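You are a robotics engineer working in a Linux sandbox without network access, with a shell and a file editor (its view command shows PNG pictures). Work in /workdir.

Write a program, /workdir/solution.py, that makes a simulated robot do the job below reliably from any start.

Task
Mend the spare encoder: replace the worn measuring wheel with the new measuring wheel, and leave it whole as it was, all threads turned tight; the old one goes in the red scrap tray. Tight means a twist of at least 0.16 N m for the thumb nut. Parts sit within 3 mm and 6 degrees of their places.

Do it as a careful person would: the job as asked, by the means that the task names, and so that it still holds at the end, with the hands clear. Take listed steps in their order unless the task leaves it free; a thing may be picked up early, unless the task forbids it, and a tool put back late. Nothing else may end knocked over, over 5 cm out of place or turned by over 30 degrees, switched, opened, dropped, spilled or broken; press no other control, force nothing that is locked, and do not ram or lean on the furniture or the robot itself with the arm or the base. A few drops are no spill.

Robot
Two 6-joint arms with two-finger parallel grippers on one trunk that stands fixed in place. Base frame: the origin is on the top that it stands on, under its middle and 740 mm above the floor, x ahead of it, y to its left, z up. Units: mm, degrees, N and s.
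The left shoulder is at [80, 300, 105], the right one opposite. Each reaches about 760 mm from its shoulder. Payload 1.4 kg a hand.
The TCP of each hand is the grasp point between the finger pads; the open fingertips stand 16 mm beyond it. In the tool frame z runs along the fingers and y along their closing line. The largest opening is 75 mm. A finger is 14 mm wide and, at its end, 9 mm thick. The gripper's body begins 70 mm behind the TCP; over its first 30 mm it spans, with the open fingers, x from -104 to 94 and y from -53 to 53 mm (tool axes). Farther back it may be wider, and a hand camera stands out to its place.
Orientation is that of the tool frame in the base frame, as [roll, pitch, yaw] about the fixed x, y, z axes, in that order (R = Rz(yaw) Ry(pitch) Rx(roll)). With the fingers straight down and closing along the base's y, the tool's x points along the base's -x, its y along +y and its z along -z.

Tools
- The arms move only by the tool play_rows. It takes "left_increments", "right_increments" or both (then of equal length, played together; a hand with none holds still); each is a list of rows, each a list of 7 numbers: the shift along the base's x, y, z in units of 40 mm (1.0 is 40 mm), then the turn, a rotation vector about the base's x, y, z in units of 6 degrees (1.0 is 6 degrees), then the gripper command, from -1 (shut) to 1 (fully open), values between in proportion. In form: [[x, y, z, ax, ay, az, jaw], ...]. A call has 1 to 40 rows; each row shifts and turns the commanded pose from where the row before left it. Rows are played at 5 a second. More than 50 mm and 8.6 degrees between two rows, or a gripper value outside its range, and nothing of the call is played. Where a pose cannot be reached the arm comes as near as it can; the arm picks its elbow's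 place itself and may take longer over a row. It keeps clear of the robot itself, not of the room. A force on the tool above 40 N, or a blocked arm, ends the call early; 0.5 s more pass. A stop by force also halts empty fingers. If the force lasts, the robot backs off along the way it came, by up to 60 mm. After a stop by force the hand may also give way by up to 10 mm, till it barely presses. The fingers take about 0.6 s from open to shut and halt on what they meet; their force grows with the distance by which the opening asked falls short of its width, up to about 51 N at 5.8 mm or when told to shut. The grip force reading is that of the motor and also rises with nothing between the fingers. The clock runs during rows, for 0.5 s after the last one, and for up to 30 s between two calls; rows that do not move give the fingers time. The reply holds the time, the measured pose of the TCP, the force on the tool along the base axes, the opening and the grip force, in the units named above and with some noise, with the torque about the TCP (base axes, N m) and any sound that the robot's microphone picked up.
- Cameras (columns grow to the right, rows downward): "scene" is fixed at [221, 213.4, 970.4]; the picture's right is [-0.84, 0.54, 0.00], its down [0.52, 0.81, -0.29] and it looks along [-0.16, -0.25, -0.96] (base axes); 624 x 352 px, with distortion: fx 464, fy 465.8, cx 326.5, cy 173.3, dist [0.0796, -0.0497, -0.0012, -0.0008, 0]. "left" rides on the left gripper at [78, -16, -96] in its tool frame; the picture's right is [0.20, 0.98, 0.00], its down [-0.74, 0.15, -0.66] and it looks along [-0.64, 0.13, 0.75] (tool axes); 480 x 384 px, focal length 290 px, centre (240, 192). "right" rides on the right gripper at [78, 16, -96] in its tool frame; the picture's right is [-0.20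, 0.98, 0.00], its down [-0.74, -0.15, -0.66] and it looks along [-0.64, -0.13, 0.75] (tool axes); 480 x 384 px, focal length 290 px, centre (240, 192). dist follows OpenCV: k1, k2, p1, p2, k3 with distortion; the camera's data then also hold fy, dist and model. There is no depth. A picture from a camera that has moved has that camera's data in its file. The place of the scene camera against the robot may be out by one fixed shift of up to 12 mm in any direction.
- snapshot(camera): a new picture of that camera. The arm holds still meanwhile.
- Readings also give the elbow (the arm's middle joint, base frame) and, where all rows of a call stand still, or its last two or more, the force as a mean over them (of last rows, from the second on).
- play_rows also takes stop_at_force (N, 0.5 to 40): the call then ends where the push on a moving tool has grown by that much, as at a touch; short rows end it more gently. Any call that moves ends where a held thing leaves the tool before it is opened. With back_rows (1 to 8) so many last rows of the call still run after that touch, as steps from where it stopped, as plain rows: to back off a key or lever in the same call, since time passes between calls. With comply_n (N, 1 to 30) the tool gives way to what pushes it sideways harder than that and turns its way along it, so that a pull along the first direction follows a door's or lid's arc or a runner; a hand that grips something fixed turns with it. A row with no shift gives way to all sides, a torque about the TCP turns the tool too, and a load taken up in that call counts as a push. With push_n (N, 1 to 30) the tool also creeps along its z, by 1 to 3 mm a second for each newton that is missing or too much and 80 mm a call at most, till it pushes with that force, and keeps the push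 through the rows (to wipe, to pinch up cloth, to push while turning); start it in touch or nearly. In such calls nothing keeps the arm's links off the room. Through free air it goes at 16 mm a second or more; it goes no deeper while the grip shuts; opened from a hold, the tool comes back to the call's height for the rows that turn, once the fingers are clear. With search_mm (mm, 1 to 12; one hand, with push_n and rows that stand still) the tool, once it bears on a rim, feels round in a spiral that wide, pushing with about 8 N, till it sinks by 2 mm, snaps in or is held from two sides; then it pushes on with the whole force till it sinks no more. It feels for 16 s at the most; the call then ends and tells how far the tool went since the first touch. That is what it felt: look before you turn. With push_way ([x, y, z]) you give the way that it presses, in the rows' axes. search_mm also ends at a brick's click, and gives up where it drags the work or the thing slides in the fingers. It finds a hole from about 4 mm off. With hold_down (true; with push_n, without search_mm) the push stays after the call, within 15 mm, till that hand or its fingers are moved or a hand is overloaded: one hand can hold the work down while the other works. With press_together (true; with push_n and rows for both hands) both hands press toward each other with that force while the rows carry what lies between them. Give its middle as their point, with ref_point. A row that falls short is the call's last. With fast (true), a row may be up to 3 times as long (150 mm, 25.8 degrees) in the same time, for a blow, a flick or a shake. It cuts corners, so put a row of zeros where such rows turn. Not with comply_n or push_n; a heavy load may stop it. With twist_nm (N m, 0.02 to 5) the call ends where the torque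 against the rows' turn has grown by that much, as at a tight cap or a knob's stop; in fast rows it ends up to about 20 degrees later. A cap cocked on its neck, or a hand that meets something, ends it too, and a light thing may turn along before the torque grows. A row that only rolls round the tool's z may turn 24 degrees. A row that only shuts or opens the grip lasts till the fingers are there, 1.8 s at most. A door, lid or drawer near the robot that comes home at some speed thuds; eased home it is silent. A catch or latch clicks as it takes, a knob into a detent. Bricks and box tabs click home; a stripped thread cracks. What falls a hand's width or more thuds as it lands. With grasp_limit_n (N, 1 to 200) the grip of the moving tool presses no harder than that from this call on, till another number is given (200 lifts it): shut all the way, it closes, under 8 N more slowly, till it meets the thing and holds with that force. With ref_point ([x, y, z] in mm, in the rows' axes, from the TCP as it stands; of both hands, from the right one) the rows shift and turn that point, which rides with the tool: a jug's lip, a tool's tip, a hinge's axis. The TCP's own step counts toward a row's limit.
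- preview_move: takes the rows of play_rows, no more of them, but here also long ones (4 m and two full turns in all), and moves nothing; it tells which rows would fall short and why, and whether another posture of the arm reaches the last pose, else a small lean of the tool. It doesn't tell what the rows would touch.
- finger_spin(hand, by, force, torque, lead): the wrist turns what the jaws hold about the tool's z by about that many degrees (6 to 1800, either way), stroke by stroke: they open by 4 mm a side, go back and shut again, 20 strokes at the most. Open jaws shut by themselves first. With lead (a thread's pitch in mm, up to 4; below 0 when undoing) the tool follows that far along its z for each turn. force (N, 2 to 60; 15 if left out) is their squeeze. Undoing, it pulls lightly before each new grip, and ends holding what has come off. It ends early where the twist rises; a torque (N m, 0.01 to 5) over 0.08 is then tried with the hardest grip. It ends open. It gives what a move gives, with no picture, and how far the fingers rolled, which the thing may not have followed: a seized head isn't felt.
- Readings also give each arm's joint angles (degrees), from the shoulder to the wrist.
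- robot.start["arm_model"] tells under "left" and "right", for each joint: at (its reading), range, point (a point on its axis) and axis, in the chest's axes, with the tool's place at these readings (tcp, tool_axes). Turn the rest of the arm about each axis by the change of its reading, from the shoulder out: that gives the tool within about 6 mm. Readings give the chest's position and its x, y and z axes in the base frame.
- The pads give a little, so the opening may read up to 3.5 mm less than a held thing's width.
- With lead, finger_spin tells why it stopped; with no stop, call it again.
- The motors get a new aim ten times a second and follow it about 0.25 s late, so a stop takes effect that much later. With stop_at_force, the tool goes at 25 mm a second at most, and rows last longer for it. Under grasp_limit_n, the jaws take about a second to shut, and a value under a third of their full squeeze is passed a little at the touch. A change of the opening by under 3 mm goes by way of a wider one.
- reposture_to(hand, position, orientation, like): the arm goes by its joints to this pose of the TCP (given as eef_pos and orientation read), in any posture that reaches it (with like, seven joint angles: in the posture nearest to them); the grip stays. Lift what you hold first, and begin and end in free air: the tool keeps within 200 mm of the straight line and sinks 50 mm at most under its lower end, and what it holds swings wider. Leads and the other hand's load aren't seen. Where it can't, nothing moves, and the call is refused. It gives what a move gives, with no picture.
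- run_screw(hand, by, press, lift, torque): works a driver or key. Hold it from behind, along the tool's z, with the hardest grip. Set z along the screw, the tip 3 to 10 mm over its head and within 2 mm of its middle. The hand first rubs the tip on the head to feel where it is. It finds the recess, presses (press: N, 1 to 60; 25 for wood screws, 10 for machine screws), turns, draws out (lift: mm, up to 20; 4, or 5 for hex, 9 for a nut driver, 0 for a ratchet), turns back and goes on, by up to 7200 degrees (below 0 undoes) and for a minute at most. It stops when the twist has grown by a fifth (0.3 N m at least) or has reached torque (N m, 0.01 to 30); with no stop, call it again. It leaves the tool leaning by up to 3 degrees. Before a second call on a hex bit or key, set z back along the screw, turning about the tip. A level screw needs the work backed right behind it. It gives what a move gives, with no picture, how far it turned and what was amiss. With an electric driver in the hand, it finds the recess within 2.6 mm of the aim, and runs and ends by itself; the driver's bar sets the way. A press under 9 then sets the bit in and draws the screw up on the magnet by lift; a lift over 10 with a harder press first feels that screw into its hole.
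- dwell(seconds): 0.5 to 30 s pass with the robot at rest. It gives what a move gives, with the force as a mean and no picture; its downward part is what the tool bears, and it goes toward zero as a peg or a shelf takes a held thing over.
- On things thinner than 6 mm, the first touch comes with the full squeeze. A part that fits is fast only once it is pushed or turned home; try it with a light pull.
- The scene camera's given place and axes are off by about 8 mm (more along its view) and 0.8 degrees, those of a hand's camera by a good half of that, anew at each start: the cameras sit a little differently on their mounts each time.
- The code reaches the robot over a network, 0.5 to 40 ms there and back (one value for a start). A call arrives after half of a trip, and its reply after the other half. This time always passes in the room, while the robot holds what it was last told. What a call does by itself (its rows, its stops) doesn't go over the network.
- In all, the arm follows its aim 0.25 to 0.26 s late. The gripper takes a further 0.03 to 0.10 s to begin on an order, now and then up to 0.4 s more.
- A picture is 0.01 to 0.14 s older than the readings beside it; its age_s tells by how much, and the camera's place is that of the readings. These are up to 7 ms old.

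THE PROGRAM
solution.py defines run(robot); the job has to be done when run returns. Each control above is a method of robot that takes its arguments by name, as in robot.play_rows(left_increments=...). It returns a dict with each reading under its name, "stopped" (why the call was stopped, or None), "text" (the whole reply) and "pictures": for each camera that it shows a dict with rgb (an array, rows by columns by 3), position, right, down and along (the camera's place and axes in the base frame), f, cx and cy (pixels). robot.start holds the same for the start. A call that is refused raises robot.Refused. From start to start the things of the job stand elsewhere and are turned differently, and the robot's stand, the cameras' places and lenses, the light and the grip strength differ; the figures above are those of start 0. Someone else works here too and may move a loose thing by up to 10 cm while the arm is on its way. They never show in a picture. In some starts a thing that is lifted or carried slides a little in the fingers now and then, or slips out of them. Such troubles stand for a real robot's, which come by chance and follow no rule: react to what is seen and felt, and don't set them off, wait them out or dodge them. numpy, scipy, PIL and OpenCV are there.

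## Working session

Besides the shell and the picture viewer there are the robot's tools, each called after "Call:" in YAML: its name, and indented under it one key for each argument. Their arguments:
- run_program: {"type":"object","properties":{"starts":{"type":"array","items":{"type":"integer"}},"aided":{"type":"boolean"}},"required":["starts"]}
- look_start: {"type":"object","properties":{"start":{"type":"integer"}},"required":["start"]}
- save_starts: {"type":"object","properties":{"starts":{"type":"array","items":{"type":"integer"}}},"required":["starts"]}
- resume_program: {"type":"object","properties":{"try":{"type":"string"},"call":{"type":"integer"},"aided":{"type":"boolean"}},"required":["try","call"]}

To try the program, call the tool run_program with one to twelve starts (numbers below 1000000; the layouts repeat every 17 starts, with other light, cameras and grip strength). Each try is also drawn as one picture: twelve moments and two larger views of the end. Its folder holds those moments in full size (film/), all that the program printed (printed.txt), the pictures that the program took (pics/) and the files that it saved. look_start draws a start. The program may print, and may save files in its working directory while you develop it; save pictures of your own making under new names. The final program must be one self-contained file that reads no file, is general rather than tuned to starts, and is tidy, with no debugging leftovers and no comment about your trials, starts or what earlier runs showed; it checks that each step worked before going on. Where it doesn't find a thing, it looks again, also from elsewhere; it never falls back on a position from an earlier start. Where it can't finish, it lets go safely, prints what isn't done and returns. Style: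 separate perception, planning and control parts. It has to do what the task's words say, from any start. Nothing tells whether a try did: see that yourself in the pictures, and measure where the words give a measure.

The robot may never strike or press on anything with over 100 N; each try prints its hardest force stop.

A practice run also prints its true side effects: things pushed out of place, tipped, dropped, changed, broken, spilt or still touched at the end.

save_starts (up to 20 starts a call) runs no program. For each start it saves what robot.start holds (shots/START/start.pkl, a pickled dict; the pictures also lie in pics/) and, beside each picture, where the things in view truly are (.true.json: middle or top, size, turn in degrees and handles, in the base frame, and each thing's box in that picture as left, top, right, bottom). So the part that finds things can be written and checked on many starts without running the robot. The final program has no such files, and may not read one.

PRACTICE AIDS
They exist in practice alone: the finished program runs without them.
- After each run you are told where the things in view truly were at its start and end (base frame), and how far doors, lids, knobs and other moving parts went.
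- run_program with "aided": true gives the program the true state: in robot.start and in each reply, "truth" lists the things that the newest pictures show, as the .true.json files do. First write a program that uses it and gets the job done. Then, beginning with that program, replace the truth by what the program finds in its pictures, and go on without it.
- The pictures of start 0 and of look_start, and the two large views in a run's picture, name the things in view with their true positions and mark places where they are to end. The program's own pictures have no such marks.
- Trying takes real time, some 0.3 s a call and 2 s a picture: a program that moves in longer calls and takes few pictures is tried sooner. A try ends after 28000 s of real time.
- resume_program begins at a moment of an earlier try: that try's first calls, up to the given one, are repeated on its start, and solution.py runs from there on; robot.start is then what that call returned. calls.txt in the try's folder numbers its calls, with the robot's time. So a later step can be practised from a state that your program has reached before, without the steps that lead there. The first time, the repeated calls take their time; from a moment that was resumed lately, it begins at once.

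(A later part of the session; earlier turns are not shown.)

```bash
cd /workdir && cp -r src src_v9 && cat dev/build.sh dev/tail.py dev/binj.sh && cat src/a_geometry.py src/e_planning.py
```

```text
#!/bin/bash
# build.sh [final]
cd /workdir
if [ "$1" = final ]; then cat src/[a-z]_*.py | grep -v "# DEBUG" > solution.py; else cat src/[a-z]_*.py dev/tail.py > solution.py; fi
python3 -m py_compile solution.py && wc -l solution.py


# ---------------- development only ----------------
import pickle as _pickle, time as _time
np.set_printoptions(precision=1, suppress=True, linewidth=170)
class _Rec:
    def __init__(s, robot):
        s.r = robot; s.start = robot.start; s.log = [('start', {}, robot.start)]; s.Refused = robot.Refused; s.out = open('trace.txt', 'w')
    def __getattr__(s, n):
        f = getattr(s.r, n)
        def g(**k):
            import sys
            o = f(**k); s.log.append((n, k, o)); names = []; fr = sys._getframe(1)
            while fr and fr.f_code.co_name != 'run': names.append(fr.f_code.co_name); fr = fr.f_back
            line = f"{len(s.log)-1} {'<'.join(x for x in names if x not in ('play', 'move', '_job'))[:48]} "
            if 'left_eef_pos' in o:
                h = 'right' if 'right_increments' in k or k.get('hand') == 'right' else 'left'
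                rows = k.get(h + '_increments'); d = np.sum(rows, 0)[:6] * [40, 40, 40, 6, 6, 6] if rows else ''
                line += f"t{o['t']} {h[0]} d{d} p{o[h+'_eef_pos']} o{o[h+'_orientation']} F{o[h+'_wrist_force']} Mz{o[h+'_moment'][2]} w{o[h+'_grip_width']} g{o[h+'_grasp_force']} "
                line += ' | '.join(l for l in o['text'].split('\n') if not l.startswith(('left_', 'right_', 'chest', 't:', 'left joints', 'right joints')))
            elif n == 'snapshot':
                t = o.get('truth') or []; t = t['things'] if isinstance(t, dict) else t
                line += k['camera'] + ' ' + '; '.join(f"{x['name'][:5]} {[int(v) for v in x['centre']]} y{x['yaw']:.0f} t{x['tilt']}" for x in t if 'centre' in x and 'tray' not in x['name'])
            else: line += o['text'][:200]
            print(line, file=s.out, flush=True)
            return o
        return g
_job = run
def run(robot):
    import builtins
    rec = _Rec(robot); t0 = _time.time(); plain = builtins.print
    def both(*a, **k):
        if 'file' in k or str(a[0])[0].isupper(): plain(*a, **k)
        if 'file' not in k: plain('##', *a, file=rec.out, flush=True)
    globals()['print'] = both
    try: _job(rec)
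    finally:
        _pickle.dump(rec.log, open('log.pkl', 'wb')); print('real time', round(_time.time() - t0))
#!/bin/bash
cd /workdir; dev/build.sh >/dev/null; echo "N_DROPS, TILTED = $1, $2" >> solution.py; cat dev/inject.py >> solution.py; python3 -m py_compile solution.py && wc -l solution.py
"""Replace the measuring wheel of the spare encoder.

The arms' readings are only roughly true, so every close move is aimed by the hand's own camera:
models of the fingers, the encoder and the loose parts are fitted to the edges in its pictures.

Parts: geometry, perception, planning, control, the job.  Units: mm, degrees, N, N m.
"""
from dataclasses import dataclass, replace
from itertools import chain, product

import cv2
import numpy as np
from scipy.ndimage import map_coordinates
from scipy.spatial.transform import Rotation


class Trouble(Exception):
    """A step did not work and cannot be put right."""


class Retry(Exception):
    """A step did not work, but may when begun anew."""


# =====================================================================================
# Geometry: poses are 4 x 4 matrices
# =====================================================================================

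def pose(position=(0, 0, 0), turn=(0, 0, 0)):
    """Pose from a position and a rotation vector."""
    matrix = np.eye(4)
    matrix[:3, :3] = Rotation.from_rotvec(np.asarray(turn, float), degrees=True).as_matrix()
    matrix[:3, 3] = position
    return matrix


def pose_from_axes(position, x, y, z):
    matrix = pose(position)
    matrix[:3, :3] = Rotation.from_matrix(np.array([x, y, z], float).T).as_matrix()
    return matrix


def inverse(matrix):
    return np.linalg.inv(matrix)


def carry(matrix, points):
    return np.asarray(points, float) @ matrix[:3, :3].T + matrix[:3, 3]


def place_of(matrix):
    return matrix[:3, 3].copy()


def difference(start, end):
    """Shift and rotation vector, both in the outer axes, that lead from one pose to another."""
    turn = Rotation.from_matrix(end[:3, :3] @ start[:3, :3].T).as_rotvec(degrees=True)
    return np.r_[end[:3, 3] - start[:3, 3], turn]


def nudged(matrix, shift=(0, 0, 0), turn=(0, 0, 0), pivot=None):
    """The pose turned about a pivot (its own origin by default) and shifted, in the outer axes."""
    pivot = place_of(matrix) if pivot is None else np.asarray(pivot, float)
    return pose(pivot + shift, turn) @ pose(-pivot) @ matrix


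def raised(matrix, height):
    return nudged(matrix, (0, 0, height))


def tool_pose(position, heading, lean=0.0):
    """Fingers down, the camera looking towards the heading; a lean swings the tips that way."""
    return pose(position, (0, 0, heading)) @ pose(turn=(0, 180 - lean, 0))


def bearing(vector):
    return float(np.degrees(np.arctan2(vector[1], vector[0])))


def direction(angle):
    angle = np.radians(angle)
    return np.stack([np.cos(angle), np.sin(angle), np.zeros_like(angle)], -1)


def heading_of(tool):
    return wrapped(bearing(tool[:3, 1]) - 90)


def lean_of(tool):
    return float(np.degrees(np.arctan2(tool[:3, 2] @ direction(heading_of(tool)), -tool[2, 2])))


def tilt_of(matrix):
    return float(np.degrees(np.arccos(np.clip(matrix[2, 2], -1, 1))))


def is_upright(matrix):
    return tilt_of(matrix) < 7


def wrapped(angle, period=360.0):
    return (angle + period / 2) % period - period / 2


def length(vector):
    return float(np.linalg.norm(vector))


# =====================================================================================
# Planning: grips, routes and places to lay things down
# =====================================================================================

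FULL_OPENING, SHUT = 75.0, 0.0
LOW_TRAVEL = 45.0                       # least height of the fingertips or the load on the way
LEAST_GAP, TRAVEL_GAP, AMPLE_GAP = -15.0, 8.0, 20.0     # as the generous balls below measure them
MOST_POSES = 35                         # in a route, which has to fit into one preview
MOST_LEAN = 45.0
OTHER_LEANS = (-10.0, 22.0, 38.0)       # for places near an arm's foot, far from it, or beside something tall
PULL, HOOK_RADIUS, HOOK_OPENING = 35.0, 23.0, 2.0   # for drawing a wheel out of a corner by its disc
TABLE_BACK = -55.0                      # the edge of the top that the robot stands on
PACES = ((1, 1), (0.4, 1), (2.5, 1), (1, 0.3), (1, 3), (0.4, 3), (2.5, 0.3))    # of swing and roll: early under 1

# Balls (x, y, z, radius) that fill a finger, y counted from its pad, and one half of the gripper, camera and wrist.
FINGER_BALLS = [(0, 3, 8, 8), (-4, -1, -18, 12), (-25, -1, -25, 10), (-2, 8, -36, 10), (-30, -4, -50, 25)]
GRIPPER_BALLS = [(-80, 28, -90, 25), (-52, 0, -90, 25), (-25, 28, -90, 25),
                 (-45, 0, -150, 35), (-45, 0, -240, 60), (78, 12, -96, 22)]
WRIST, MOTOR_OFFSET, MOTOR_RADIUS = (-45, 0, -165), 55.0, 45.0      # this motor does not roll with the gripper
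BODY_CORNERS = list(product((-104, 94), (-53, 53), (-70,)))


def opening_for(width):
    return min(width + 16, FULL_OPENING)


def lowest_tip(tool, opening=0.0):
    return carry(tool, list(product((-7, 7), (-opening / 2, opening / 2), (FINGER_REACH,))))[:, 2].min()


def pads_at(height, lean):
    """The tool's pose, at heading 0, with the middle of its pads at this height over the origin."""
    return tool_pose((0, 0, height), 0, lean) @ pose((0, 0, -PAD_MIDDLE))


def stance_for(part, lean):
    """The tool's pose, at heading 0, for holding an upright part whose underside is at the origin."""
    return pads_at(part.tip_height - lowest_tip(pads_at(0, lean)), lean)


def stance_with(hold):
    """The tool's pose, at heading 0, that keeps a held part upright at the origin."""
    return pose(turn=(0, 0, -heading_of(inverse(hold)))) @ inverse(hold)


def tool_at(place, heading, stance):
    return pose(place, (0, 0, heading)) @ stance


def square_heading(heading, flat):
    """The nearest heading at which the pads lie parallel to a hexagon with a flat facing this way."""
    return heading + wrapped(flat - 90 - heading, 60)


def upright_grips(part, place, natural, flat=None):
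    """(cost, tool) for taking an upright part.  A wheel sits best with the pads parallel to a flat of its bore."""
    for lean, turn in product((part.grip_lean, *OTHER_LEANS), range(-120, 121, 15)):
        heading = turn + (natural if flat is None else square_heading(natural, flat))
        askew = 0 if flat is None else abs(square_heading(heading, flat) - heading)
        cost = 0 if lean == part.grip_lean else max(11, 0.35 * lean)
        yield cost + 0.3 * askew, tool_at(place, heading, stance_for(part, lean))


def tumbled_grips(part, found):
    """(cost, tool) for taking a part that has any pose, so that it can be turned the right way up."""
    width, tilt, (_, foot, top) = part.width_when(found), tilt_of(found), max(part.solids)
    across = direction(bearing(found[:3, 2]) + 90) @ found[:3, :3]
    level = found @ pose(turn=(0, 0, bearing(across) - 90))         # the same pose with its y level
    floor = part.lowest(found)
    for lean in part.grip_lean + np.arange(-185, 175, 5.0):
        if abs(abs(lean) - tilt) > MOST_LEAN or tilt < 45 < abs(lean):
            continue
        stance = stance_for(part, lean) if tilt < 45 else pads_at((foot + top) / 2, lean)
        to_turn = abs(wrapped(lean, 180) if part.either_way_up else lean)
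        cost = 0.4 * max(0, to_turn - (10 if part.either_way_up else part.tipping_angle)) + 4 * (lean != part.grip_lean)
        for roll in range(0, 360, 15):
            tool = level @ pose(turn=(0, 0, roll)) @ stance
            tool = raised(tool, max(0, floor + 1.3 - lowest_tip(tool, width)))
            slope, sway = 180 - tilt_of(tool), abs(np.degrees(np.arcsin(tool[2, 1])))
            if slope <= MOST_LEAN and sway < 12:
                yield cost + 0.1 * slope + 0.4 * sway, tool


def lay_down_poses(part, hold, place, natural):
    """(cost, tool) for laying down what is held, as nearly upright as the hand can turn it."""
    upright = stance_with(hold)
    wanted = wrapped(lean_of(upright), 180) if part.either_way_up else lean_of(upright)
    for lean in {float(np.clip(wanted, -limit, limit)) for limit in (MOST_LEAN, 40, 35, 25, 10)}:
        attitude = nudged(upright, turn=(0, lean_of(upright) - lean, 0)) @ hold
        stance = part.set_on(np.zeros(3), attitude) @ inverse(hold)
        for turn in range(-105, 106, 15):
            yield 0.5 * abs(wanted - lean), tool_at(place, natural + turn, stance)


def hand_balls(tool, foot, opening=FULL_OPENING):
    """The centres and radii of balls that fill the hand of an arm with this foot."""
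    half = np.vstack([np.add(FINGER_BALLS, (0, opening / 2, 0, 0)), GRIPPER_BALLS])
    balls, wrist, axis = np.vstack([half, half * [1, -1, 1, 1]]), carry(tool, WRIST), tool[:3, 2]
    outward = np.cross(axis, np.cross(direction(bearing(wrist - foot)), axis))
    motor = wrist + MOTOR_OFFSET * outward / length(outward)
    return np.vstack([carry(tool, balls[:, :3]), motor]), np.r_[balls[:, 3], MOTOR_RADIUS]


def extent_of(tool, foot):
    """How far the hand stands out ahead and to its side of the origin."""
    centres, radii = hand_balls(tool, foot)
    return (centres[:, :2] * [1, np.sign(tool[1, 3])] + radii[:, None]).max(0)


class Layout:
    """What is known about where things are, in the frame in which the encoder was first seen."""

    def __init__(self, feet, rest_extent):
        self.feet, self.origin = feet, np.zeros(3)      # the arms' feet in the base frame, and that frame's place
        self.bounds = rest_extent + (30, 50)            # the room is known to be free only as far as the hands rest
        self.encoder, self.room = None, None
        self.places = {}
        self.ruled_out = []                             # places where a thing was sought in vain
        self.tumbled = set()                            # parts that may not be upright
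        self.laid = set()                               # parts that lie where a hand has set them down
        self.failed_grips = []

    def settle_on(self, encoder, room):
        self.encoder, self.room = encoder, room
        self.places = {part: self.on_axis(part.seat) for part in (WORN_WHEEL, WASHER, NUT)}

    def foot(self, side):
        return self.feet[side] + self.origin

    def outward(self, side, place):
        """The heading at which an arm reaches a place most naturally."""
        return bearing(place - self.foot(side))

    def on_axis(self, height):
        return place_of(self.encoder) + [0, 0, height]

    def from_axis(self, places):
        return np.linalg.norm(np.asarray(places)[..., :2] - self.encoder[:2, 3], axis=-1)

    @property
    def shaft_flat(self):
        return bearing(self.encoder[:3, 1])

    def on_spindle(self, part):
        return part in self.places and self.from_axis(self.places[part]) < 6

    def seated(self, part):
        return self.on_spindle(part) and self.places[part][2] < part.seat + 3

    def in_tray(self, part):
        return length((self.places[part] - self.places[TRAY])[:2]) < TRAY.radius - part.radius + 5

    @property
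    def stack(self):
        """The parts on the spindle with their heights, the lowest first."""
        return sorted(((part, place[2]) for part, place in self.places.items() if self.on_spindle(part)),
                      key=lambda pair: pair[1])

    def likelihood(self, thing, fixtures_show):
        """How much a patch of the thing's colour counts in each cell of a top view: little by the robot's fixtures."""
        def distance(place):
            return np.linalg.norm(cells - place[:2], axis=-1)

        cells = TopView.GRID
        offsets = cells - self.origin[:2]
        on_table = (np.abs(offsets) < self.bounds - 45).all(-1) & (offsets[..., 0] > TABLE_BACK + 5)
        weight = 1.0 * on_table * (self.from_axis(cells) > 40)
        if fixtures_show:
            weight *= np.interp(distance(self.origin), (45, 70), (0, 1))
            weight *= np.interp(offsets[..., 0], (-45, -20), (0.5, 1))
        for foot in map(self.foot, self.feet):
            beyond = np.linalg.norm(np.maximum(np.abs(cells - foot[:2]) - FOOT_PLATE_HALF, 0), axis=-1)
            weight *= np.interp(beyond, (0, 22), (0.33 if fixtures_show else 0.5, 1)) * (distance(foot) > 55)
        if thing is not TRAY:
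            for place in self.ruled_out:
                weight *= distance(place) > 20
            for other, place in self.places.items():
                weight *= other in (TRAY, thing) or distance(place) > max(other.radius, 20)
        return weight

    def fixtures(self):
        """(pose, solids) of what stands on the table for good."""
        return [(self.encoder, encoder_solids(self.stack)), (pose(self.origin), TRUNK_SOLIDS),
                *((pose(self.foot(side)), FOOT_SOLIDS) for side in self.feet)]

    def encoder_cylinders(self):
        return [(*self.encoder[:2, 3], radius, top) for radius, _, top in encoder_solids(self.stack)]

    def trunk_cylinder(self):
        return (*self.origin[:2], 40, 1000)

    def obstacles(self, part, place):
        """Upright cylinders (x, y, radius, top) to keep off when holding a part at this place."""
        rows = [self.trunk_cylinder(), (*self.encoder[:2, 3], PLATE_HALF[1], PLATE_TOP), *self.encoder_cylinders()]
        rows += [(*carry(self.encoder, (*screw, 0))[:2], 10, PLATE_TOP + 3) for screw in PLATE_SCREWS]
        rows += [(*carry(self.encoder, (way * (GLAND_REACH - 10), 0, 0))[:2], 10, GLAND_TOP) for way in (-1, 1)]
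        for side in self.feet:
            x, y, _ = self.foot(side)
            end = y - np.sign(y) * (FOOT_PLATE_HALF[1] - 12)
            rows += [(x, y, 60, 160), (x, y - 65 * np.sign(y), 38, 70), (x - 22, end, 14, 70), (x + 22, end, 14, 70)]
        rows += [(*spot[:2], thing.radius, spot[2] + thing.height) for thing, spot in self.places.items()
                 if thing is not part and length((spot - place)[:2]) > thing.radius]
        return rows

    def clearance(self, side, tool, obstacles, opening=FULL_OPENING):
        """The least gap between a hand and upright cylinders."""
        (centres, radii), obstacles = hand_balls(tool, self.foot(side), opening), np.array(obstacles)
        beside = np.linalg.norm(centres[:, None, :2] - obstacles[:, :2], axis=-1) - obstacles[:, 2]
        above = centres[:, None, 2] - obstacles[:, 3]
        gaps = np.where((beside > 0) & (above > 0), np.hypot(beside, above), np.maximum(beside, above))
        return float((gaps - radii[:, None]).min())

    def overreach(self, side, tool):
        """The shift by which a hand stands outside the free room."""
        ahead, aside = np.maximum(extent_of(nudged(tool, -self.origin), self.feet[side]) - self.bounds, 0)
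        return np.array([ahead, aside * np.sign(tool[1, 3]), 0])

    def ranked(self, side, part, place, opening, options):
        """Those of the (cost, tool) options for a part at this place that are safe, the best first."""
        natural, obstacles, merits = self.outward(side, place), self.obstacles(part, place), []
        for cost, tool in options:
            roll = abs(wrapped(heading_of(tool) - natural))
            too_low = carry(tool, BODY_CORNERS)[:, 2].min() < min(place[2], 0) + 4
            if roll > 110 or too_low or self.overreach(side, tool).any():
                continue
            gap = min(self.clearance(side, tool, obstacles, opening), AMPLE_GAP)
            inward = -np.degrees(np.arcsin(tool[:3, 2] @ direction(natural)))      # the wrist hardly bends that way
            misses = (difference(tool, failed) for failed in self.failed_grips)
            cost += 12 * sum(length(miss[:3]) < 30 and length(miss[3:]) < 25 for miss in misses)
            if gap > LEAST_GAP:
                merits.append((gap - cost - 0.05 * roll - max(0, inward - 10), tool))
        return [tool for _, tool in sorted(merits, key=lambda entry: -entry[0])]

    def grips(self, side, part, found, flat=None, like=None):
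        """Tool poses for taking a part that has this pose; those turned like the given one are preferred."""
        place = part.footing(found)
        natural = self.outward(side, place)
        if is_upright(found):
            options = upright_grips(part, place_of(found), natural, flat)
        else:
            options = tumbled_grips(part, found)
        if like is not None:
            options = ((cost + 0.15 * max(0, length(difference(like, tool)[3:]) - 35), tool) for cost, tool in options)
        return self.ranked(side, part, place, opening_for(part.width_when(found)), options)

    def way_out(self, part, place):
        """The level direction in which a part gets farthest from all that stands round it."""
        def room(way):
            spots = place[:2] + np.outer((0.3, 0.6, 1.0), PULL * way[:2])
            gaps = np.linalg.norm(spots[:, None] - obstacles[:, :2], axis=-1) - obstacles[:, 2]
            return np.minimum(gaps.min(1), spots[:, 0] - self.origin[0] - TABLE_BACK).sum() + 15 * way[0]

        obstacles = np.array(self.obstacles(part, place))
        return max(direction(np.arange(0.0, 360, 15)), key=room)

    def hooks(self, side, part, place, way):
        """Tool poses with the fingertips just over the disc of a wheel, on this side of its hub."""
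        options = upright_grips(part, place + HOOK_RADIUS * way, self.outward(side, place))
        return self.ranked(side, part, place, HOOK_OPENING, options)

    def put_downs(self, side, part, hold, opening, place):
        """Tool poses for laying a held part down at this place."""
        return self.ranked(side, part, place, opening, lay_down_poses(part, hold, place, self.outward(side, place)))

    def safe_height(self, place, hang):
        """Height at which a TCP with something hanging this far below it passes over a place."""
        if self.encoder is None:
            return hang + NUT.seat + NUT.height + 12
        top = max(top for _, _, top in encoder_solids(self.stack))
        return hang + float(np.interp(self.from_axis(place), (75, 145), (top + 12, LOW_TRAVEL)))

    def passable(self, side, tool, hang):
        """The pose drawn back, put aside and raised as far as it takes to pass everything."""
        tool = nudged(tool, -self.overreach(side, tool))
        while self.clearance(side, tool, [self.trunk_cylinder()]) < TRAVEL_GAP:
            tool = nudged(tool, 4 * direction(bearing(carry(tool, WRIST) - self.origin)))
        tool = raised(tool, max(0, self.safe_height(place_of(tool), hang) - tool[2, 3]))
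        while self.encoder is not None and self.clearance(side, tool, self.encoder_cylinders()) < TRAVEL_GAP:
            tool = raised(tool, 8)
        return tool

    def routes(self, side, start, target, hang):
        """Ways up from the start, round the arm's foot and down to the target, the most direct first."""
        def polar(tool):
            out, heading = place_of(tool) - foot, heading_of(tool)
            lean = difference(pose(), inverse(tool_pose((0, 0, 0), heading)) @ tool)[3:]
            return np.r_[length(out[:2]), bearing(out), wrapped(heading - bearing(out)), tool[2, 3], lean]

        foot = self.foot(side)
        first, last = polar(start), polar(target)
        count = min(30, 2 + int(max(length(place_of(target) - place_of(start)) / 25, abs(last[2] - first[2]) / 15,
                                    length(last[4:] - first[4:]) / 15)))
        lean_paces = (4 if start[2, 3] > target[2, 3] else 0.25, 0)     # low down the wrist is freest
        for lean_pace, (swing_pace, roll_pace) in product(lean_paces, PACES):
            poses = []
            for share in np.linspace(0, 1, count):
                paces = np.array([1, swing_pace, roll_pace, 1, *[lean_pace] * 3])
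                radius, swing, roll, height, *lean = first + (last - first) * share ** paces
                tool = tool_pose(foot + radius * direction(swing) + [0, 0, height], swing + roll) @ pose(turn=lean)
                poses.append(self.passable(side, tool, hang))
            yield self.filled_in(side, poses, hang) + [target]

    def filled_in(self, side, poses, hang):
        """The poses with more put into their widest gaps, so that the way cuts no corner."""
        poses = list(poses)
        while len(poses) < MOST_POSES:
            gaps = np.linalg.norm(np.diff([place_of(tool) for tool in poses], axis=0), axis=1)
            widest = int(gaps.argmax())
            if gaps[widest] < 30:
                break
            half = difference(*poses[widest:widest + 2]) / 2
            poses.insert(widest + 1, self.passable(side, nudged(poses[widest], half[:3], half[3:]), hang))
        return poses

    def parking_place(self, *sides):
        """A bare place out in front of the robot, not far from the encoder, that these arms reach."""
        cells = TopView.GRID
        reaches = np.array([np.linalg.norm(cells - self.foot(side)[:2], axis=-1) for side in sides])
        room = np.min([self.room] + [np.linalg.norm(cells - spot[:2], axis=-1) - 1.4 * thing.radius
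                                     for thing, spot in self.places.items()], axis=0)
        usable = (reaches.min(0) > 210) & (reaches.max(0) < 450) & (self.from_axis(cells) > 135) & (room > 35)
        usable &= (cells[..., 0] > self.origin[0] + 170) & (cells[..., 0] < self.origin[0] + self.bounds[0] - 160)
        if not usable.any():
            raise Trouble("there is no room to lay a part down")
        merit = np.where(usable, 3 * np.minimum(room, 65) - self.from_axis(cells) - 0.3 * reaches.max(0), -np.inf)
        return np.r_[cells[np.unravel_index(merit.argmax(), merit.shape)], 0.0]
```

```bash
cd /workdir && cat src/f_control.py
```

```text
# =====================================================================================
# Control: one hand, moved in the true frame
# =====================================================================================

ROW_SHIFT, ROW_TURN, MOST_ROWS = 40.0, 6.0, 40
MOST_LEAD = np.array([10, 10, 20, 4, 4, 4])
TOUCH_LEAD = 6.0            # the arm presses with about 1 N for each mm by which the command leads
DRAG_FORCE = 6.0
SHOULDER_HEIGHT = 105.0
BACKLASH = 10.0             # lead that friction may swallow where the way reverses


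def between(start, end, shift_step, turn_step):
    """Evenly spaced poses after start, up to end."""
    change = difference(start, end)
    count = max(1, int(np.ceil(max(length(change[:3]) / shift_step, length(change[3:]) / turn_step))))
    return [nudged(start, change[:3] * k / count, change[3:] * k / count) for k in range(1, count + 1)]


class Hand:
    """An arm with its gripper and camera."""

    def __init__(self, robot, side):
        self.robot, self.side, self.reply = robot, side, robot.start
        self.foot = np.array(robot.start["arm_model"][side]["point"][0], float) * [1, 1, 0]
        self.rest = self.command = self.reading
        self.asked_opening = FULL_OPENING
        self.mount = designed_mount(side)
        self.error, self.error_bearing = np.zeros(6), 0.0       # how far the tool truly lies from its reading
        self.lag = None                                         # how far it trails the command on its way down
        self.droop = 8.0                                        # and on its way up
        self.trail = []                                         # the routes by which it came from its rest
        self.load, self.hold = None, None                       # the part held, and its pose in the tool frame

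    def read(self, name):
        return self.reply[f"{self.side}_{name}"]

    @property
    def reading(self):
        turn = Rotation.from_euler("xyz", self.read("orientation"), degrees=True).as_rotvec(degrees=True)
        return pose(self.read("eef_pos"), turn)

    @property
    def opening(self):
        return self.read("grip_width")

    @property
    def tool(self):
        return self._corrected(self.reading, 1)

    @property
    def height(self):
        return self.tool[2, 3]

    @property
    def camera(self):
        return self.tool @ self.mount

    @property
    def aim(self):
        """The commanded pose in the true frame."""
        return self._corrected(self.command, 1)

    @property
    def carried(self):
        """The pose of the part held."""
        return self.tool @ self.hold

    @property
    def hang(self):
        """How far the fingertips or their load reach below the TCP."""
        return max(FINGER_REACH, self.height - self.load.lowest(self.carried) if self.load else 0)

    def _corrected(self, tool, sign):
        """The error added or taken off; its tilt swings round with the arm."""
        read_place = place_of(tool) - (self.error[:3] if sign < 0 else 0)
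        swing = pose(turn=(0, 0, bearing(read_place - self.foot) - self.error_bearing))
        return nudged(tool, sign * self.error[:3], sign * carry(swing, self.error[3:]))

    def learn(self, true_tool):
        self.error = difference(self.reading, true_tool)
        self.error_bearing = bearing(place_of(self.reading) - self.foot)

    def learn_depth(self, felt_height):
        """A touch tells the load's height, and with that its place along the camera's line of sight."""
        sight, surprise = place_of(self.carried) - place_of(self.camera), felt_height - self.carried[2, 3]
        self.hold = inverse(self.tool) @ nudged(self.carried, 0.7 * surprise * sight / sight[2])

    def look(self, with_fingers=False):
        picture = Picture(self.robot.snapshot(camera=self.side)["pictures"][self.side])
        if not with_fingers:
            cover_fingers(picture, self.mount, self.opening)
        return picture

    def _rows(self, steps):
        rows, last = [], self.command
        for target, opening in steps:
            command = self._corrected(target, -1)
            change = difference(last, command) / ([ROW_SHIFT] * 3 + [ROW_TURN] * 3)
            rows.append([*change.round(6).tolist(), float(np.clip(2 * opening / FULL_OPENING - 1, -1, 1))])
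            last = command
        return {f"{self.side}_increments": rows}, last

    def play(self, steps, **options):
        """Play (true pose, opening) rows; returns why the call was cut short, or None."""
        for first in range(0, len(steps), MOST_ROWS):
            batch = steps[first:first + MOST_ROWS]
            rows, self.command = self._rows(batch)
            self.asked_opening = batch[-1][1]
            self.reply = self.robot.play_rows(**rows, **options)
            hitch = self.reply["stopped"] or ("out of reach" if "out of reach" in self.reply["text"] else None)
            if hitch:
                self.command = self.reading
            if self.load and self.opening < self.load.grip_width - 9:
                part, self.load = self.load, None
                raise Retry(f"the {part.name} slipped out of the fingers")
            if hitch:
                return hitch
        return None

    def _steps(self, targets, speed, opening=None):
        steps, last = [], self.aim
        for target in targets:
            steps += between(last, target, speed / 5, 8.0)
            last = target
        return [(step, self.asked_opening if opening is None else opening) for step in steps]

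    def preview(self, *targets):
        """What the robot says about passing through these poses."""
        rows, _ = self._rows([(target, self.asked_opening) for target in targets])
        return self.robot.preview_move(**rows)["text"]

    def reaches(self, *targets):
        return "short" not in self.preview(*targets)

    def move(self, *targets, speed=120.0, **options):
        return self.play(self._steps(targets, speed), **options)

    def travel(self, route):
        self.lag = None
        self.trail.append(route)
        return self.move(*route, speed=150)

    def grip(self, opening, **options):
        return self.play([(self.aim, opening)] * 2, **options)

    def grasp(self, part, place):
        """Shut on a part that has this pose."""
        self.grip(SHUT)
        if not -6 < self.opening - part.width_when(place) < 2.5:
            self.grip(opening_for(max(part.width_when(place), self.opening)))
            raise Retry(f"the fingers missed the {part.name}")
        self.load, self.hold = part, inverse(self.tool) @ place
        self.hold[1, 3] = 0.0

    def release(self):
        self.relax()
        self.load = None
        self.grip(opening_for(self.opening + 2))

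    def _steer(self, target, shift, gain):
        """Move the command by a shift and by a share of what the tool misses the target by."""
        lead = difference(target, self.aim) + gain * difference(self.tool, target)
        lead = np.clip(lead, -MOST_LEAD, MOST_LEAD)
        lead[2] = self.aim[2, 3] + shift - target[2, 3]
        return self.move(nudged(target, lead[:3], lead[3:]))

    def settle(self, target, within=0.8, degrees=0.8, tries=5):
        """Lead the command on until friction has let the tool come to the target."""
        for _ in range(tries):
            miss = difference(self.tool, target)
            if length(miss[:2]) < within and abs(miss[2]) < 2 * within and length(miss[3:]) < degrees:
                return
            self._steer(target, 0.8 * miss[2], 0.8)

    def lower(self, line, height, step=4.0, gain=0.7):
        """Go down to a height along the vertical through a pose; tells whether something stopped the tool."""
        moving = False
        if self.lag is None:
            self.lag = self.height - self.aim[2, 3] + BACKLASH
        while self.height > height + 0.5:
            if self.surplus > TOUCH_LEAD:
                return True
            before, drop = self.height, min(step, self.height - height)
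            drop = drop if moving else max(drop, 2.0)
            if self._steer(line, -drop, gain if self.surplus < 2 else 0):
                return True
            moving = before - self.height > 0.7 * drop
            if moving:
                self.lag = self.height - self.aim[2, 3]
        return False

    @property
    def surplus(self):
        """How much farther the command has gone down than the tool has followed it."""
        return self.height - self.aim[2, 3] - (self.lag or 0)

    def relax(self):
        """Take the command back so far that the tool bears on nothing."""
        if self.surplus > 0:
            self.move(raised(self.aim, self.surplus + 1))

    def ease_off(self):
        """Lift the tool just clear of what it bears on, since fingers that scrape the table jolt the arm."""
        if self.surplus > 1.5:
            clear = self.height + 1.2
            self.relax()
            for _ in range(8):
                if self.height > clear:
                    break
                self.move(raised(self.aim, 1.5))

    def rise(self, height, speed=50.0):
        """Go straight up to at least this height; tells whether the tool got there."""
        self.lag = None
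        while self.height < height and self.aim[2, 3] - self.height < 20:
            goal = max(height + self.droop, self.aim[2, 3] + height - self.height) + 1
            if self.move(raised(self.aim, goal - self.aim[2, 3]), speed=speed):
                break
        return self.height > height - 3

    def wiggle(self, shift, roll, tilt):
        """Circle, roll and rock the load while it bears on something, to let it find its way."""
        centre, pivot = self.aim, place_of(self.aim @ self.hold)
        poses = [nudged(centre, size * shift * direction(60.0 * k),
                        size * tilt * direction(-45.0 * k) + [0, 0, size * roll * np.sin(k * np.pi / 6)], pivot)
                 for k, size in enumerate(np.interp(np.arange(25), (0, 3, 20, 24), (0, 1, 1, 0)))]
        self.play([(step, self.asked_opening) for step in poses])

    def drag(self, way, distance):
        """Bear lightly on what the fingertips touch and draw it along; returns how far it came."""
        def gone():
            return (carry(self.tool, (0, 0, FINGER_REACH)) - start) * [1, 1, 0]

        start = carry(self.tool, (0, 0, FINGER_REACH))
        for _ in range(12):
            lift, ahead = np.clip(0.5 * (self.read("wrist_force")[2] - DRAG_FORCE), -2, 4), nudged(self.aim, 12 * way)
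            if gone() @ way > distance or not self.reaches(ahead, raised(ahead, 30)):
                break
            if self.move(nudged(self.aim, 6 * way + [0, 0, lift])):
                break
        self.move(nudged(self.aim, min(0, difference(self.aim, self.tool)[:3] @ way) * way))
        return gone()

    def sidestep(self):
        """Leave a spot from which the robot allows no way straight up."""
        for angle in range(0, 360, 45):
            beside = nudged(self.aim, 12 * direction(angle) + [0, 0, 8])
            if self.reaches(beside, raised(beside, 30)):
                self.move(beside, raised(beside, 30), speed=40)
                return

    def roll_till_it_sinks(self):
        """Turn a hexagonal bore that bears on its shaft until the two match."""
        start = self.height
        for _ in range(16):
            self.move(*self.turning(4))
            if start - self.height > 2:
                return

    def turning(self, angle, rate=8.0):
        """Poses that turn the command about the upright axis of what is held, following the thread."""
        centre = place_of(self.aim) + (place_of(self.carried) - place_of(self.tool) if self.load else 0)
        count = int(np.ceil(abs(angle) / rate))
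        return [nudged(self.aim, (0, 0, PITCH * turn / 360), (0, 0, turn), centre)
                for turn in np.linspace(0, angle, count + 1)[1:]]

    def regrip(self, target, lead, opening):
        """Open, roll back to the target and shut again; returns a better lead for the next time."""
        self.load = None
        self.play([(self.aim, opening)] + self._steps([nudged(target, lead[:3], lead[3:])], 120, opening))
        lead = np.clip(lead + 0.6 * difference(self.tool, target), -MOST_LEAD, MOST_LEAD)
        self.settle(target, 2.0, 2.5, tries=2)
        self.grip(SHUT)
        return lead

    def comes_up(self):
        """Pull lightly on what is held; tells whether it followed."""
        start, before = self.aim, self.height
        self.move(raised(start, 14), speed=25)
        print("rise", round(self.height - before, 1))  # DEBUG
        if self.height - before > 4:
            return True
        self.move(start)
        return False

    def outlines(self):
        """Point sets whose hulls hold the gripper and the arm's links."""
        cube, ball = np.array(list(product((-1, 1), repeat=3))), cylinder_points(1, -0.7, 0.7)
        shoulder, elbow = np.array([self.foot + [0, 0, SHOULDER_HEIGHT], self.read("elbow")]) + self.error[:3]
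        wrist = carry(self.tool, (-45, 0, -240))
        return [carry(self.tool, cube * (140, 75, 130) + (10, 0, -110)),
                np.vstack([shoulder + 45 * ball, elbow + 60 * ball]), np.vstack([elbow + 60 * ball, wrist + 60 * ball])]
```

```bash
cd /workdir && sed -n 1,330p src/z_job.py
```

```text
# =====================================================================================
# The job
# =====================================================================================

TRIES = 12
STROKE, MOST_STROKES = 120.0, 32
SNUG_TWIST, FINAL_TWIST = 0.15, 0.4     # both beyond what the joints' friction shows


class Job:
    def __init__(self, robot):
        self.robot = robot
        self.hands = [Hand(robot, "left"), Hand(robot, "right")]
        self.hand = self.fitter = self.hands[0]     # the one at work, and the one that takes the encoder apart
        self.layout = Layout({hand.side: hand.foot for hand in self.hands}, extent_of(self.hand.rest, self.hand.foot))
        self.backdrop = None                        # the scene at the start, less all that is loose
        self.attempt = 0                            # how often the present step has failed

    # ----- moving

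    def hands_for(self, place, wanted=None):
        """The hands, the better placed one first; the one that is wanted has a head start."""
        return sorted(self.hands, key=lambda hand: length(place - hand.foot) - 220 * (hand is wanted))

    def route(self, target, *onward):
        """A way to the target that the arm can follow, and on through the other poses, or None."""
        hand = self.hand
        for way in self.layout.routes(hand.side, hand.tool, target, hand.hang + hand.droop):
            verdict = hand.preview(*way, *onward)
            if "short" not in verdict:
                return way
            if onward and "no clear posture" in verdict:
                break
        return None

    def travel(self, way):
        hitch = self.hand.travel(way) if way else "no way found"
        if hitch:
            raise Retry(f"the {self.hand.side} arm did not get through ({hitch})")

    def go(self, target):
        self.travel(self.route(target))

    def go_to_rest(self):
        hand, rest = self.hand, nudged(self.hand.rest, self.layout.origin)
        if length(place_of(hand.tool) - place_of(rest)) > 30:
            while (way := self.route(rest)) is None and hand.trail:     # the only way out may be the way in
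                way_in = hand.trail.pop()
                hand.move(*(self.layout.passable(hand.side, tool, hand.hang + hand.droop) for tool in way_in[::-1]))
            self.travel(way)
        hand.trail.clear()

    def use(self, hand):
        """Put this hand to work, with the other one out of its way."""
        if hand is not self.hand:
            self.go_to_rest()
            self.hand = hand

    def withdraw(self):
        """Rise clear of everything, letting go of whatever is fast."""
        hand = self.hand
        if hand.asked_opening == SHUT and not hand.load:
            hand.grip(opening_for(hand.opening))
        if hand.rise(self.layout.safe_height(place_of(hand.tool), hand.hang), speed=40):
            return
        if self.layout.from_axis(place_of(hand.tool)) > 60:
            hand.sidestep()
        elif hand.load and hand.carried[2, 3] < STUD_TOP and self.layout.from_axis(place_of(hand.carried)) < 10:
            hand.move(hand.tool)
            hand.release()
            self.withdraw()

    def natural_heading(self):
        """The hand's heading at the encoder; a step that is begun anew comes from another side."""
        return self.layout.outward(self.hand.side, self.layout.on_axis(0)) + (0, 15, -15)[self.attempt % 3]

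    def hover(self, tools, height, onward=(0, 0, 0)):
        """Go to above the first of these poses that the arm can work at, by way of its rest if need be.

        The work may lead on by a shift.  Returns that pose, or None.
        """
        for tool in tools[:40]:
            outward = 6 * direction(self.layout.outward(self.hand.side, place_of(tool)))
            nearby = (nudged(tool, shift) for shift in (-outward, outward, np.add(onward, (0, 0, -6))))
            way = self.route(raised(tool, height), tool, *nearby)
            if way:
                print("hover", self.hand.side, place_of(tool), "heading", round(wrapped(heading_of(tool) - bearing(outward))), "lean", round(lean_of(tool)), "rank", [t is tool for t in tools].index(True))  # DEBUG
                self.travel(way)
                return tool
        if tools and self.hand.trail:
            self.go_to_rest()
            return self.hover(tools, height, onward)
        return None

    def hover_with_load(self, place, height):
        """Go to above a place; returns the tool's pose for laying the load down there."""
        hand = self.hand
        tools = self.layout.put_downs(hand.side, hand.load, hand.hold, opening_for(hand.opening), place)
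        tool = self.hover(tools, height)
        if tool is None:
            raise Retry(f"the {hand.side} arm finds no way to lay the {hand.load.name} down")
        return tool

    # ----- looking

    def scene_view(self):
        picture = Picture(self.robot.snapshot(camera="scene")["pictures"]["scene"])
        picture.backdrop = self.backdrop
        for hand in self.hands:
            for points in hand.outlines():
                picture.cover(carry(inverse(picture.stated_pose), points))
        return picture, picture.stated_pose

    def wide_views(self):
        """Pictures of the table with their cameras, from above and from the hands, as these turn to several sides."""
        self.go_to_rest()
        yield self.scene_view()
        for hand in [self.hand] if self.hand.load else self.hands:
            self.use(hand)
            yield hand.look(), hand.camera
            for swing in (0, 40, 80, 120):
                heading = -np.sign(hand.foot[1]) * swing
                lookout = tool_pose(self.layout.foot(hand.side) + 165 * direction(heading) + [0, 0, 135], heading)
                if self.route(lookout):
                    self.go(lookout)
                    yield hand.look(), hand.camera
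                    yield self.scene_view()

    def spot(self, thing, picture, camera):
        """Where a picture shows a thing lying on the table, or None."""
        hand, layout = self.hand, self.layout
        for place, solids in layout.fixtures()[:None if picture.backdrop is None else 1]:
            cover_solids(picture, camera, place, solids)
        if hand.load:
            cover_solids(picture, camera, hand.carried, hand.load.solids)
        view = TopView(picture, camera, thing.height / 2)
        place = view.spot(thing, layout.likelihood(thing, view.fixtures_show))
        print("spot", thing.name, place, round(view.best, 2))  # DEBUG
        return place

    def search(self, thing, *views):
        """Find a thing on the table, in these views or else in further ones."""
        for picture, camera in chain(views, self.wide_views()):
            place = self.spot(thing, picture, camera)
            if place is not None:
                self.layout.places[thing] = place
                return
        self.layout.ruled_out.clear()
        raise Retry(f"the {thing.name} is nowhere to be seen")

    def locate(self, part):
        """Find a part that is not where it was, on the spindle or on the table."""
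        self.use(self.fitter)
        self.visit_encoder(part)
        if part not in self.layout.places:
            self.search(part)

    def calibrate(self, hand):
        """Find how the camera sits on a hand, against other backgrounds if need be."""
        picture = Picture(self.robot.start["pictures"][hand.side])
        for turn in (25, -25, 50):
            fit = find_mount(picture, hand.side, hand.opening)
            print("mount", fit.share, difference(hand.mount, fit.pose))  # DEBUG
            if fit.share > 0.8:
                hand.mount = fit.pose
                return
            hand.move(nudged(hand.rest, turn=(0, 0, -np.sign(hand.foot[1]) * turn)))
            picture = hand.look(with_fingers=True)
        raise Trouble(f"the {hand.side} camera does not make out its own fingers")

    def survey(self):
        layout, first = self.layout, Picture(self.robot.start["pictures"]["scene"])
        layout.origin = TopView(first, first.stated_pose, 0).robot_place(layout.feet.values())
        for hand in self.hands:
            self.calibrate(hand)
            hand.learn(nudged(hand.reading, layout.origin))
        backdrop, overhead = self.scene_view()
        for picture, camera in self.wide_views():
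            view = TopView(picture, camera, PLATE_TOP)
            plate = view.plate()
            if plate is not None:
                break
        else:
            raise Trouble("the encoder is nowhere to be seen")
        layout.settle_on(plate, view.room())
        print("encoder", place_of(plate), layout.origin)  # DEBUG
        self.fitter = min(self.hands, key=lambda hand: layout.from_axis(layout.foot(hand.side)))
        for thing in (TRAY, NEW_WHEEL):
            self.search(thing, (picture, camera))
            cover_solids(backdrop, overhead, pose(layout.places[thing]), [(1.4 * thing.radius, 0, thing.height)])
        self.backdrop = backdrop

    def sight_load(self, picture):
        """Measure how the part sits in the fingers."""
        hand, part = self.hand, self.hand.load
        if abs(lean_of(stance_with(hand.hold))) < MOST_LEAN:
            fit = find_held(picture, hand.mount, part, hand.hold)
            print("held", part.name, round(fit.share, 2), fit.support, place_of(fit.pose), fit.pose[:2, 2] * 57.3)  # DEBUG
            if fit.share > 0.65:
                hand.hold = fit.pose
            if part.hex_bore:
                turned, contrast = find_bore(picture, hand.mount, hand.hold)
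                print("bore in hand", round(difference(hand.hold, turned)[5], 1), round(contrast, 1))  # DEBUG
                if contrast > 14:
                    hand.hold = turned
        cover_solids(picture, hand.mount, hand.hold, part.solids)

    def sight_encoder(self, missing=None, least_majority=20):
        """Correct the hand's pose by a look at the encoder, and see whether a missing part is on its spindle."""
        hand, layout = self.hand, self.layout
        picture = hand.look()
        if hand.load:
            self.sight_load(picture)
        stacks = [layout.stack]
        if missing and missing.hex_bore and not layout.stack:
            stacks += [[(missing, height)] for height in (missing.seat, SHAFT_TOP)]
        fits = [find_encoder(picture, hand.camera, layout.encoder, stack) for stack in stacks]
        fit = max(fits, key=lambda fit: (fit.share >= 0.7, fit.majority))
        if fit.share < 0.7 or fit.majority < least_majority:
            print("bad fix", round(fit.share, 2), fit.support)  # DEBUG
            raise Retry("the encoder was not made out")
        hand.learn(layout.encoder @ inverse(fit.pose) @ hand.tool)
        print("fix", hand.error, round(fit.share, 2), fit.support)  # DEBUG
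        if missing:
            height = find_on_spindle(picture, hand.camera, layout.encoder, missing)
            if height is not None:
                layout.places[missing] = layout.on_axis(height)

    def visit_encoder(self, missing=None):
        """Look at the encoder from above, and once more if the hand proves to be far from there."""
        for least_majority in (12, 20):
            self.go(tool_pose(self.layout.on_axis(160), self.natural_heading(), 12))
            believed = self.hand.tool
            self.sight_encoder(missing, least_majority)
            if length(difference(believed, self.hand.tool)[:2]) < 15:
                break

    def give_up_place(self, part, picture):
        """A part is not where it was thought to be; the picture may show it elsewhere."""
        self.layout.ruled_out.append(self.layout.places.pop(part))
        place = self.spot(part, picture, self.hand.camera)
        if place is not None:
            self.layout.places[part] = place
        raise Retry(f"the {part.name} is not where it was")

    def sight_on_table(self, part, expected, span):
        """Measure the pose of a loose part within span pixels of where it is expected."""
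        picture, camera = self.hand.look(), self.hand.camera
        if is_upright(expected):
            fit = find_part(picture, camera, part, expected, (10, 10, 4, 1.5, 1.5), span)
            least_share = np.interp(lean_of(self.hand.tool), (10, 35), (0.6, 0.45))     # a flat view blurs the rings
        else:
            cover_solids(picture, camera, self.layout.encoder, encoder_solids(self.layout.stack))
            fit, least_share = find_outline(picture, camera, part, expected, span + 10), 0.42
        print("table", part.name, part.footing(fit.pose), round(tilt_of(fit.pose)), round(bearing(fit.pose[:3, 2])), round(fit.share, 2), round(fit.support))  # DEBUG
        if fit.share < least_share:
            self.give_up_place(part, picture)
        self.layout.ruled_out.clear()
        self.layout.places[part] = part.footing(fit.pose)
        return picture, pose(place_of(fit.pose)) if is_upright(expected) else part.settled(fit.pose)

    def study(self, part):
        """Look from two sides at a part that may lie any way up; returns its pose, or None if it is out of reach."""
        hand, layout, views = self.hand, self.layout, []
        hand.asked_opening = FULL_OPENING
        for _ in range(4):
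            place = layout.places[part]
            tools = [tool for tool in layout.grips(hand.side, part, pose(place))
                     if not views or abs(wrapped(heading_of(tool) - heading_of(hand.tool))) > 40]
            if len(views) == 2 or self.hover(tools, 2 * part.radius + 25) is None:
                break
            picture = hand.look()
            seen = self.spot(part, picture, hand.camera)
            if seen is not None and not views and length((seen - place)[:2]) < 80:
                layout.places[part] = seen
            if length(layout.places[part] - place) < 25:
                views.append((picture, hand.camera))
        if not views:
            return None
        found = find_lying(views, part, layout.places[part])
        if found is None:
            self.give_up_place(part, views[-1][0])
        return part.settled(found)

    # ----- taking and putting

    def lower_round(self, part, grip, floor=-np.inf):
        """Bring the open fingers down round a part; by feel, if they must come close to what it lies on."""
        hand = self.hand
        hand.lower(grip, grip[2, 3] - 3.5 * (lowest_tip(grip) < floor + 3), step=6)
        miss = difference(hand.tool, grip)
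        print("miss", miss, round(hand.surplus, 1))  # DEBUG
        hand.ease_off()
        if length(miss[:2]) > 4 or miss[2] < -4:
            raise Retry(f"the fingers did not get down to the {part.name}")

    def pull_clear(self, part):
        """Draw a wheel that no grip reaches along the table; tells whether the fingertips could get to it."""
        hand, layout, place = self.hand, self.layout, self.layout.places[part]
        way, hand.asked_opening = layout.way_out(part, place), HOOK_OPENING
        hook = self.hover(layout.hooks(hand.side, part, place, way), 40, 0.6 * PULL * way)
        if hook is None:
            return False
        hook = nudged(hook, place_of(self.sight_on_table(part, pose(place), 50)[1]) - place)
        hand.lower(hook, hook[2, 3] + 14, step=12)
        hand.lower(hook, hook[2, 3] - 9, step=4)
        print("hooked", difference(hand.tool, hook), round(hand.surplus, 1), way)  # DEBUG
        layout.places[part] += hand.drag(way, PULL)
        self.withdraw()
        return True

    def take_from_table(self, part, wanted):
        layout = self.layout
        for hand in self.hands_for(layout.places[part], wanted):
            self.use(hand)
            expected = self.study(part) if part in layout.tumbled else pose(layout.places[part])
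            if expected is not None:
                hand.asked_opening = opening_for(part.width_when(expected))
                if (grip := self.hover(layout.grips(hand.side, part, expected), 50)) is not None:
                    break
            if part.hex_bore and (expected is None or is_upright(expected)) and self.pull_clear(part):
                raise Retry(f"the {part.name} had first to be drawn out of a corner")
        else:
            layout.ruled_out.append(layout.places.pop(part))
            raise Retry(f"what looks like the {part.name} lies out of reach")
        picture, found = self.sight_on_table(part, expected, 50)
        flat = None
        if part.hex_bore and is_upright(found):
```

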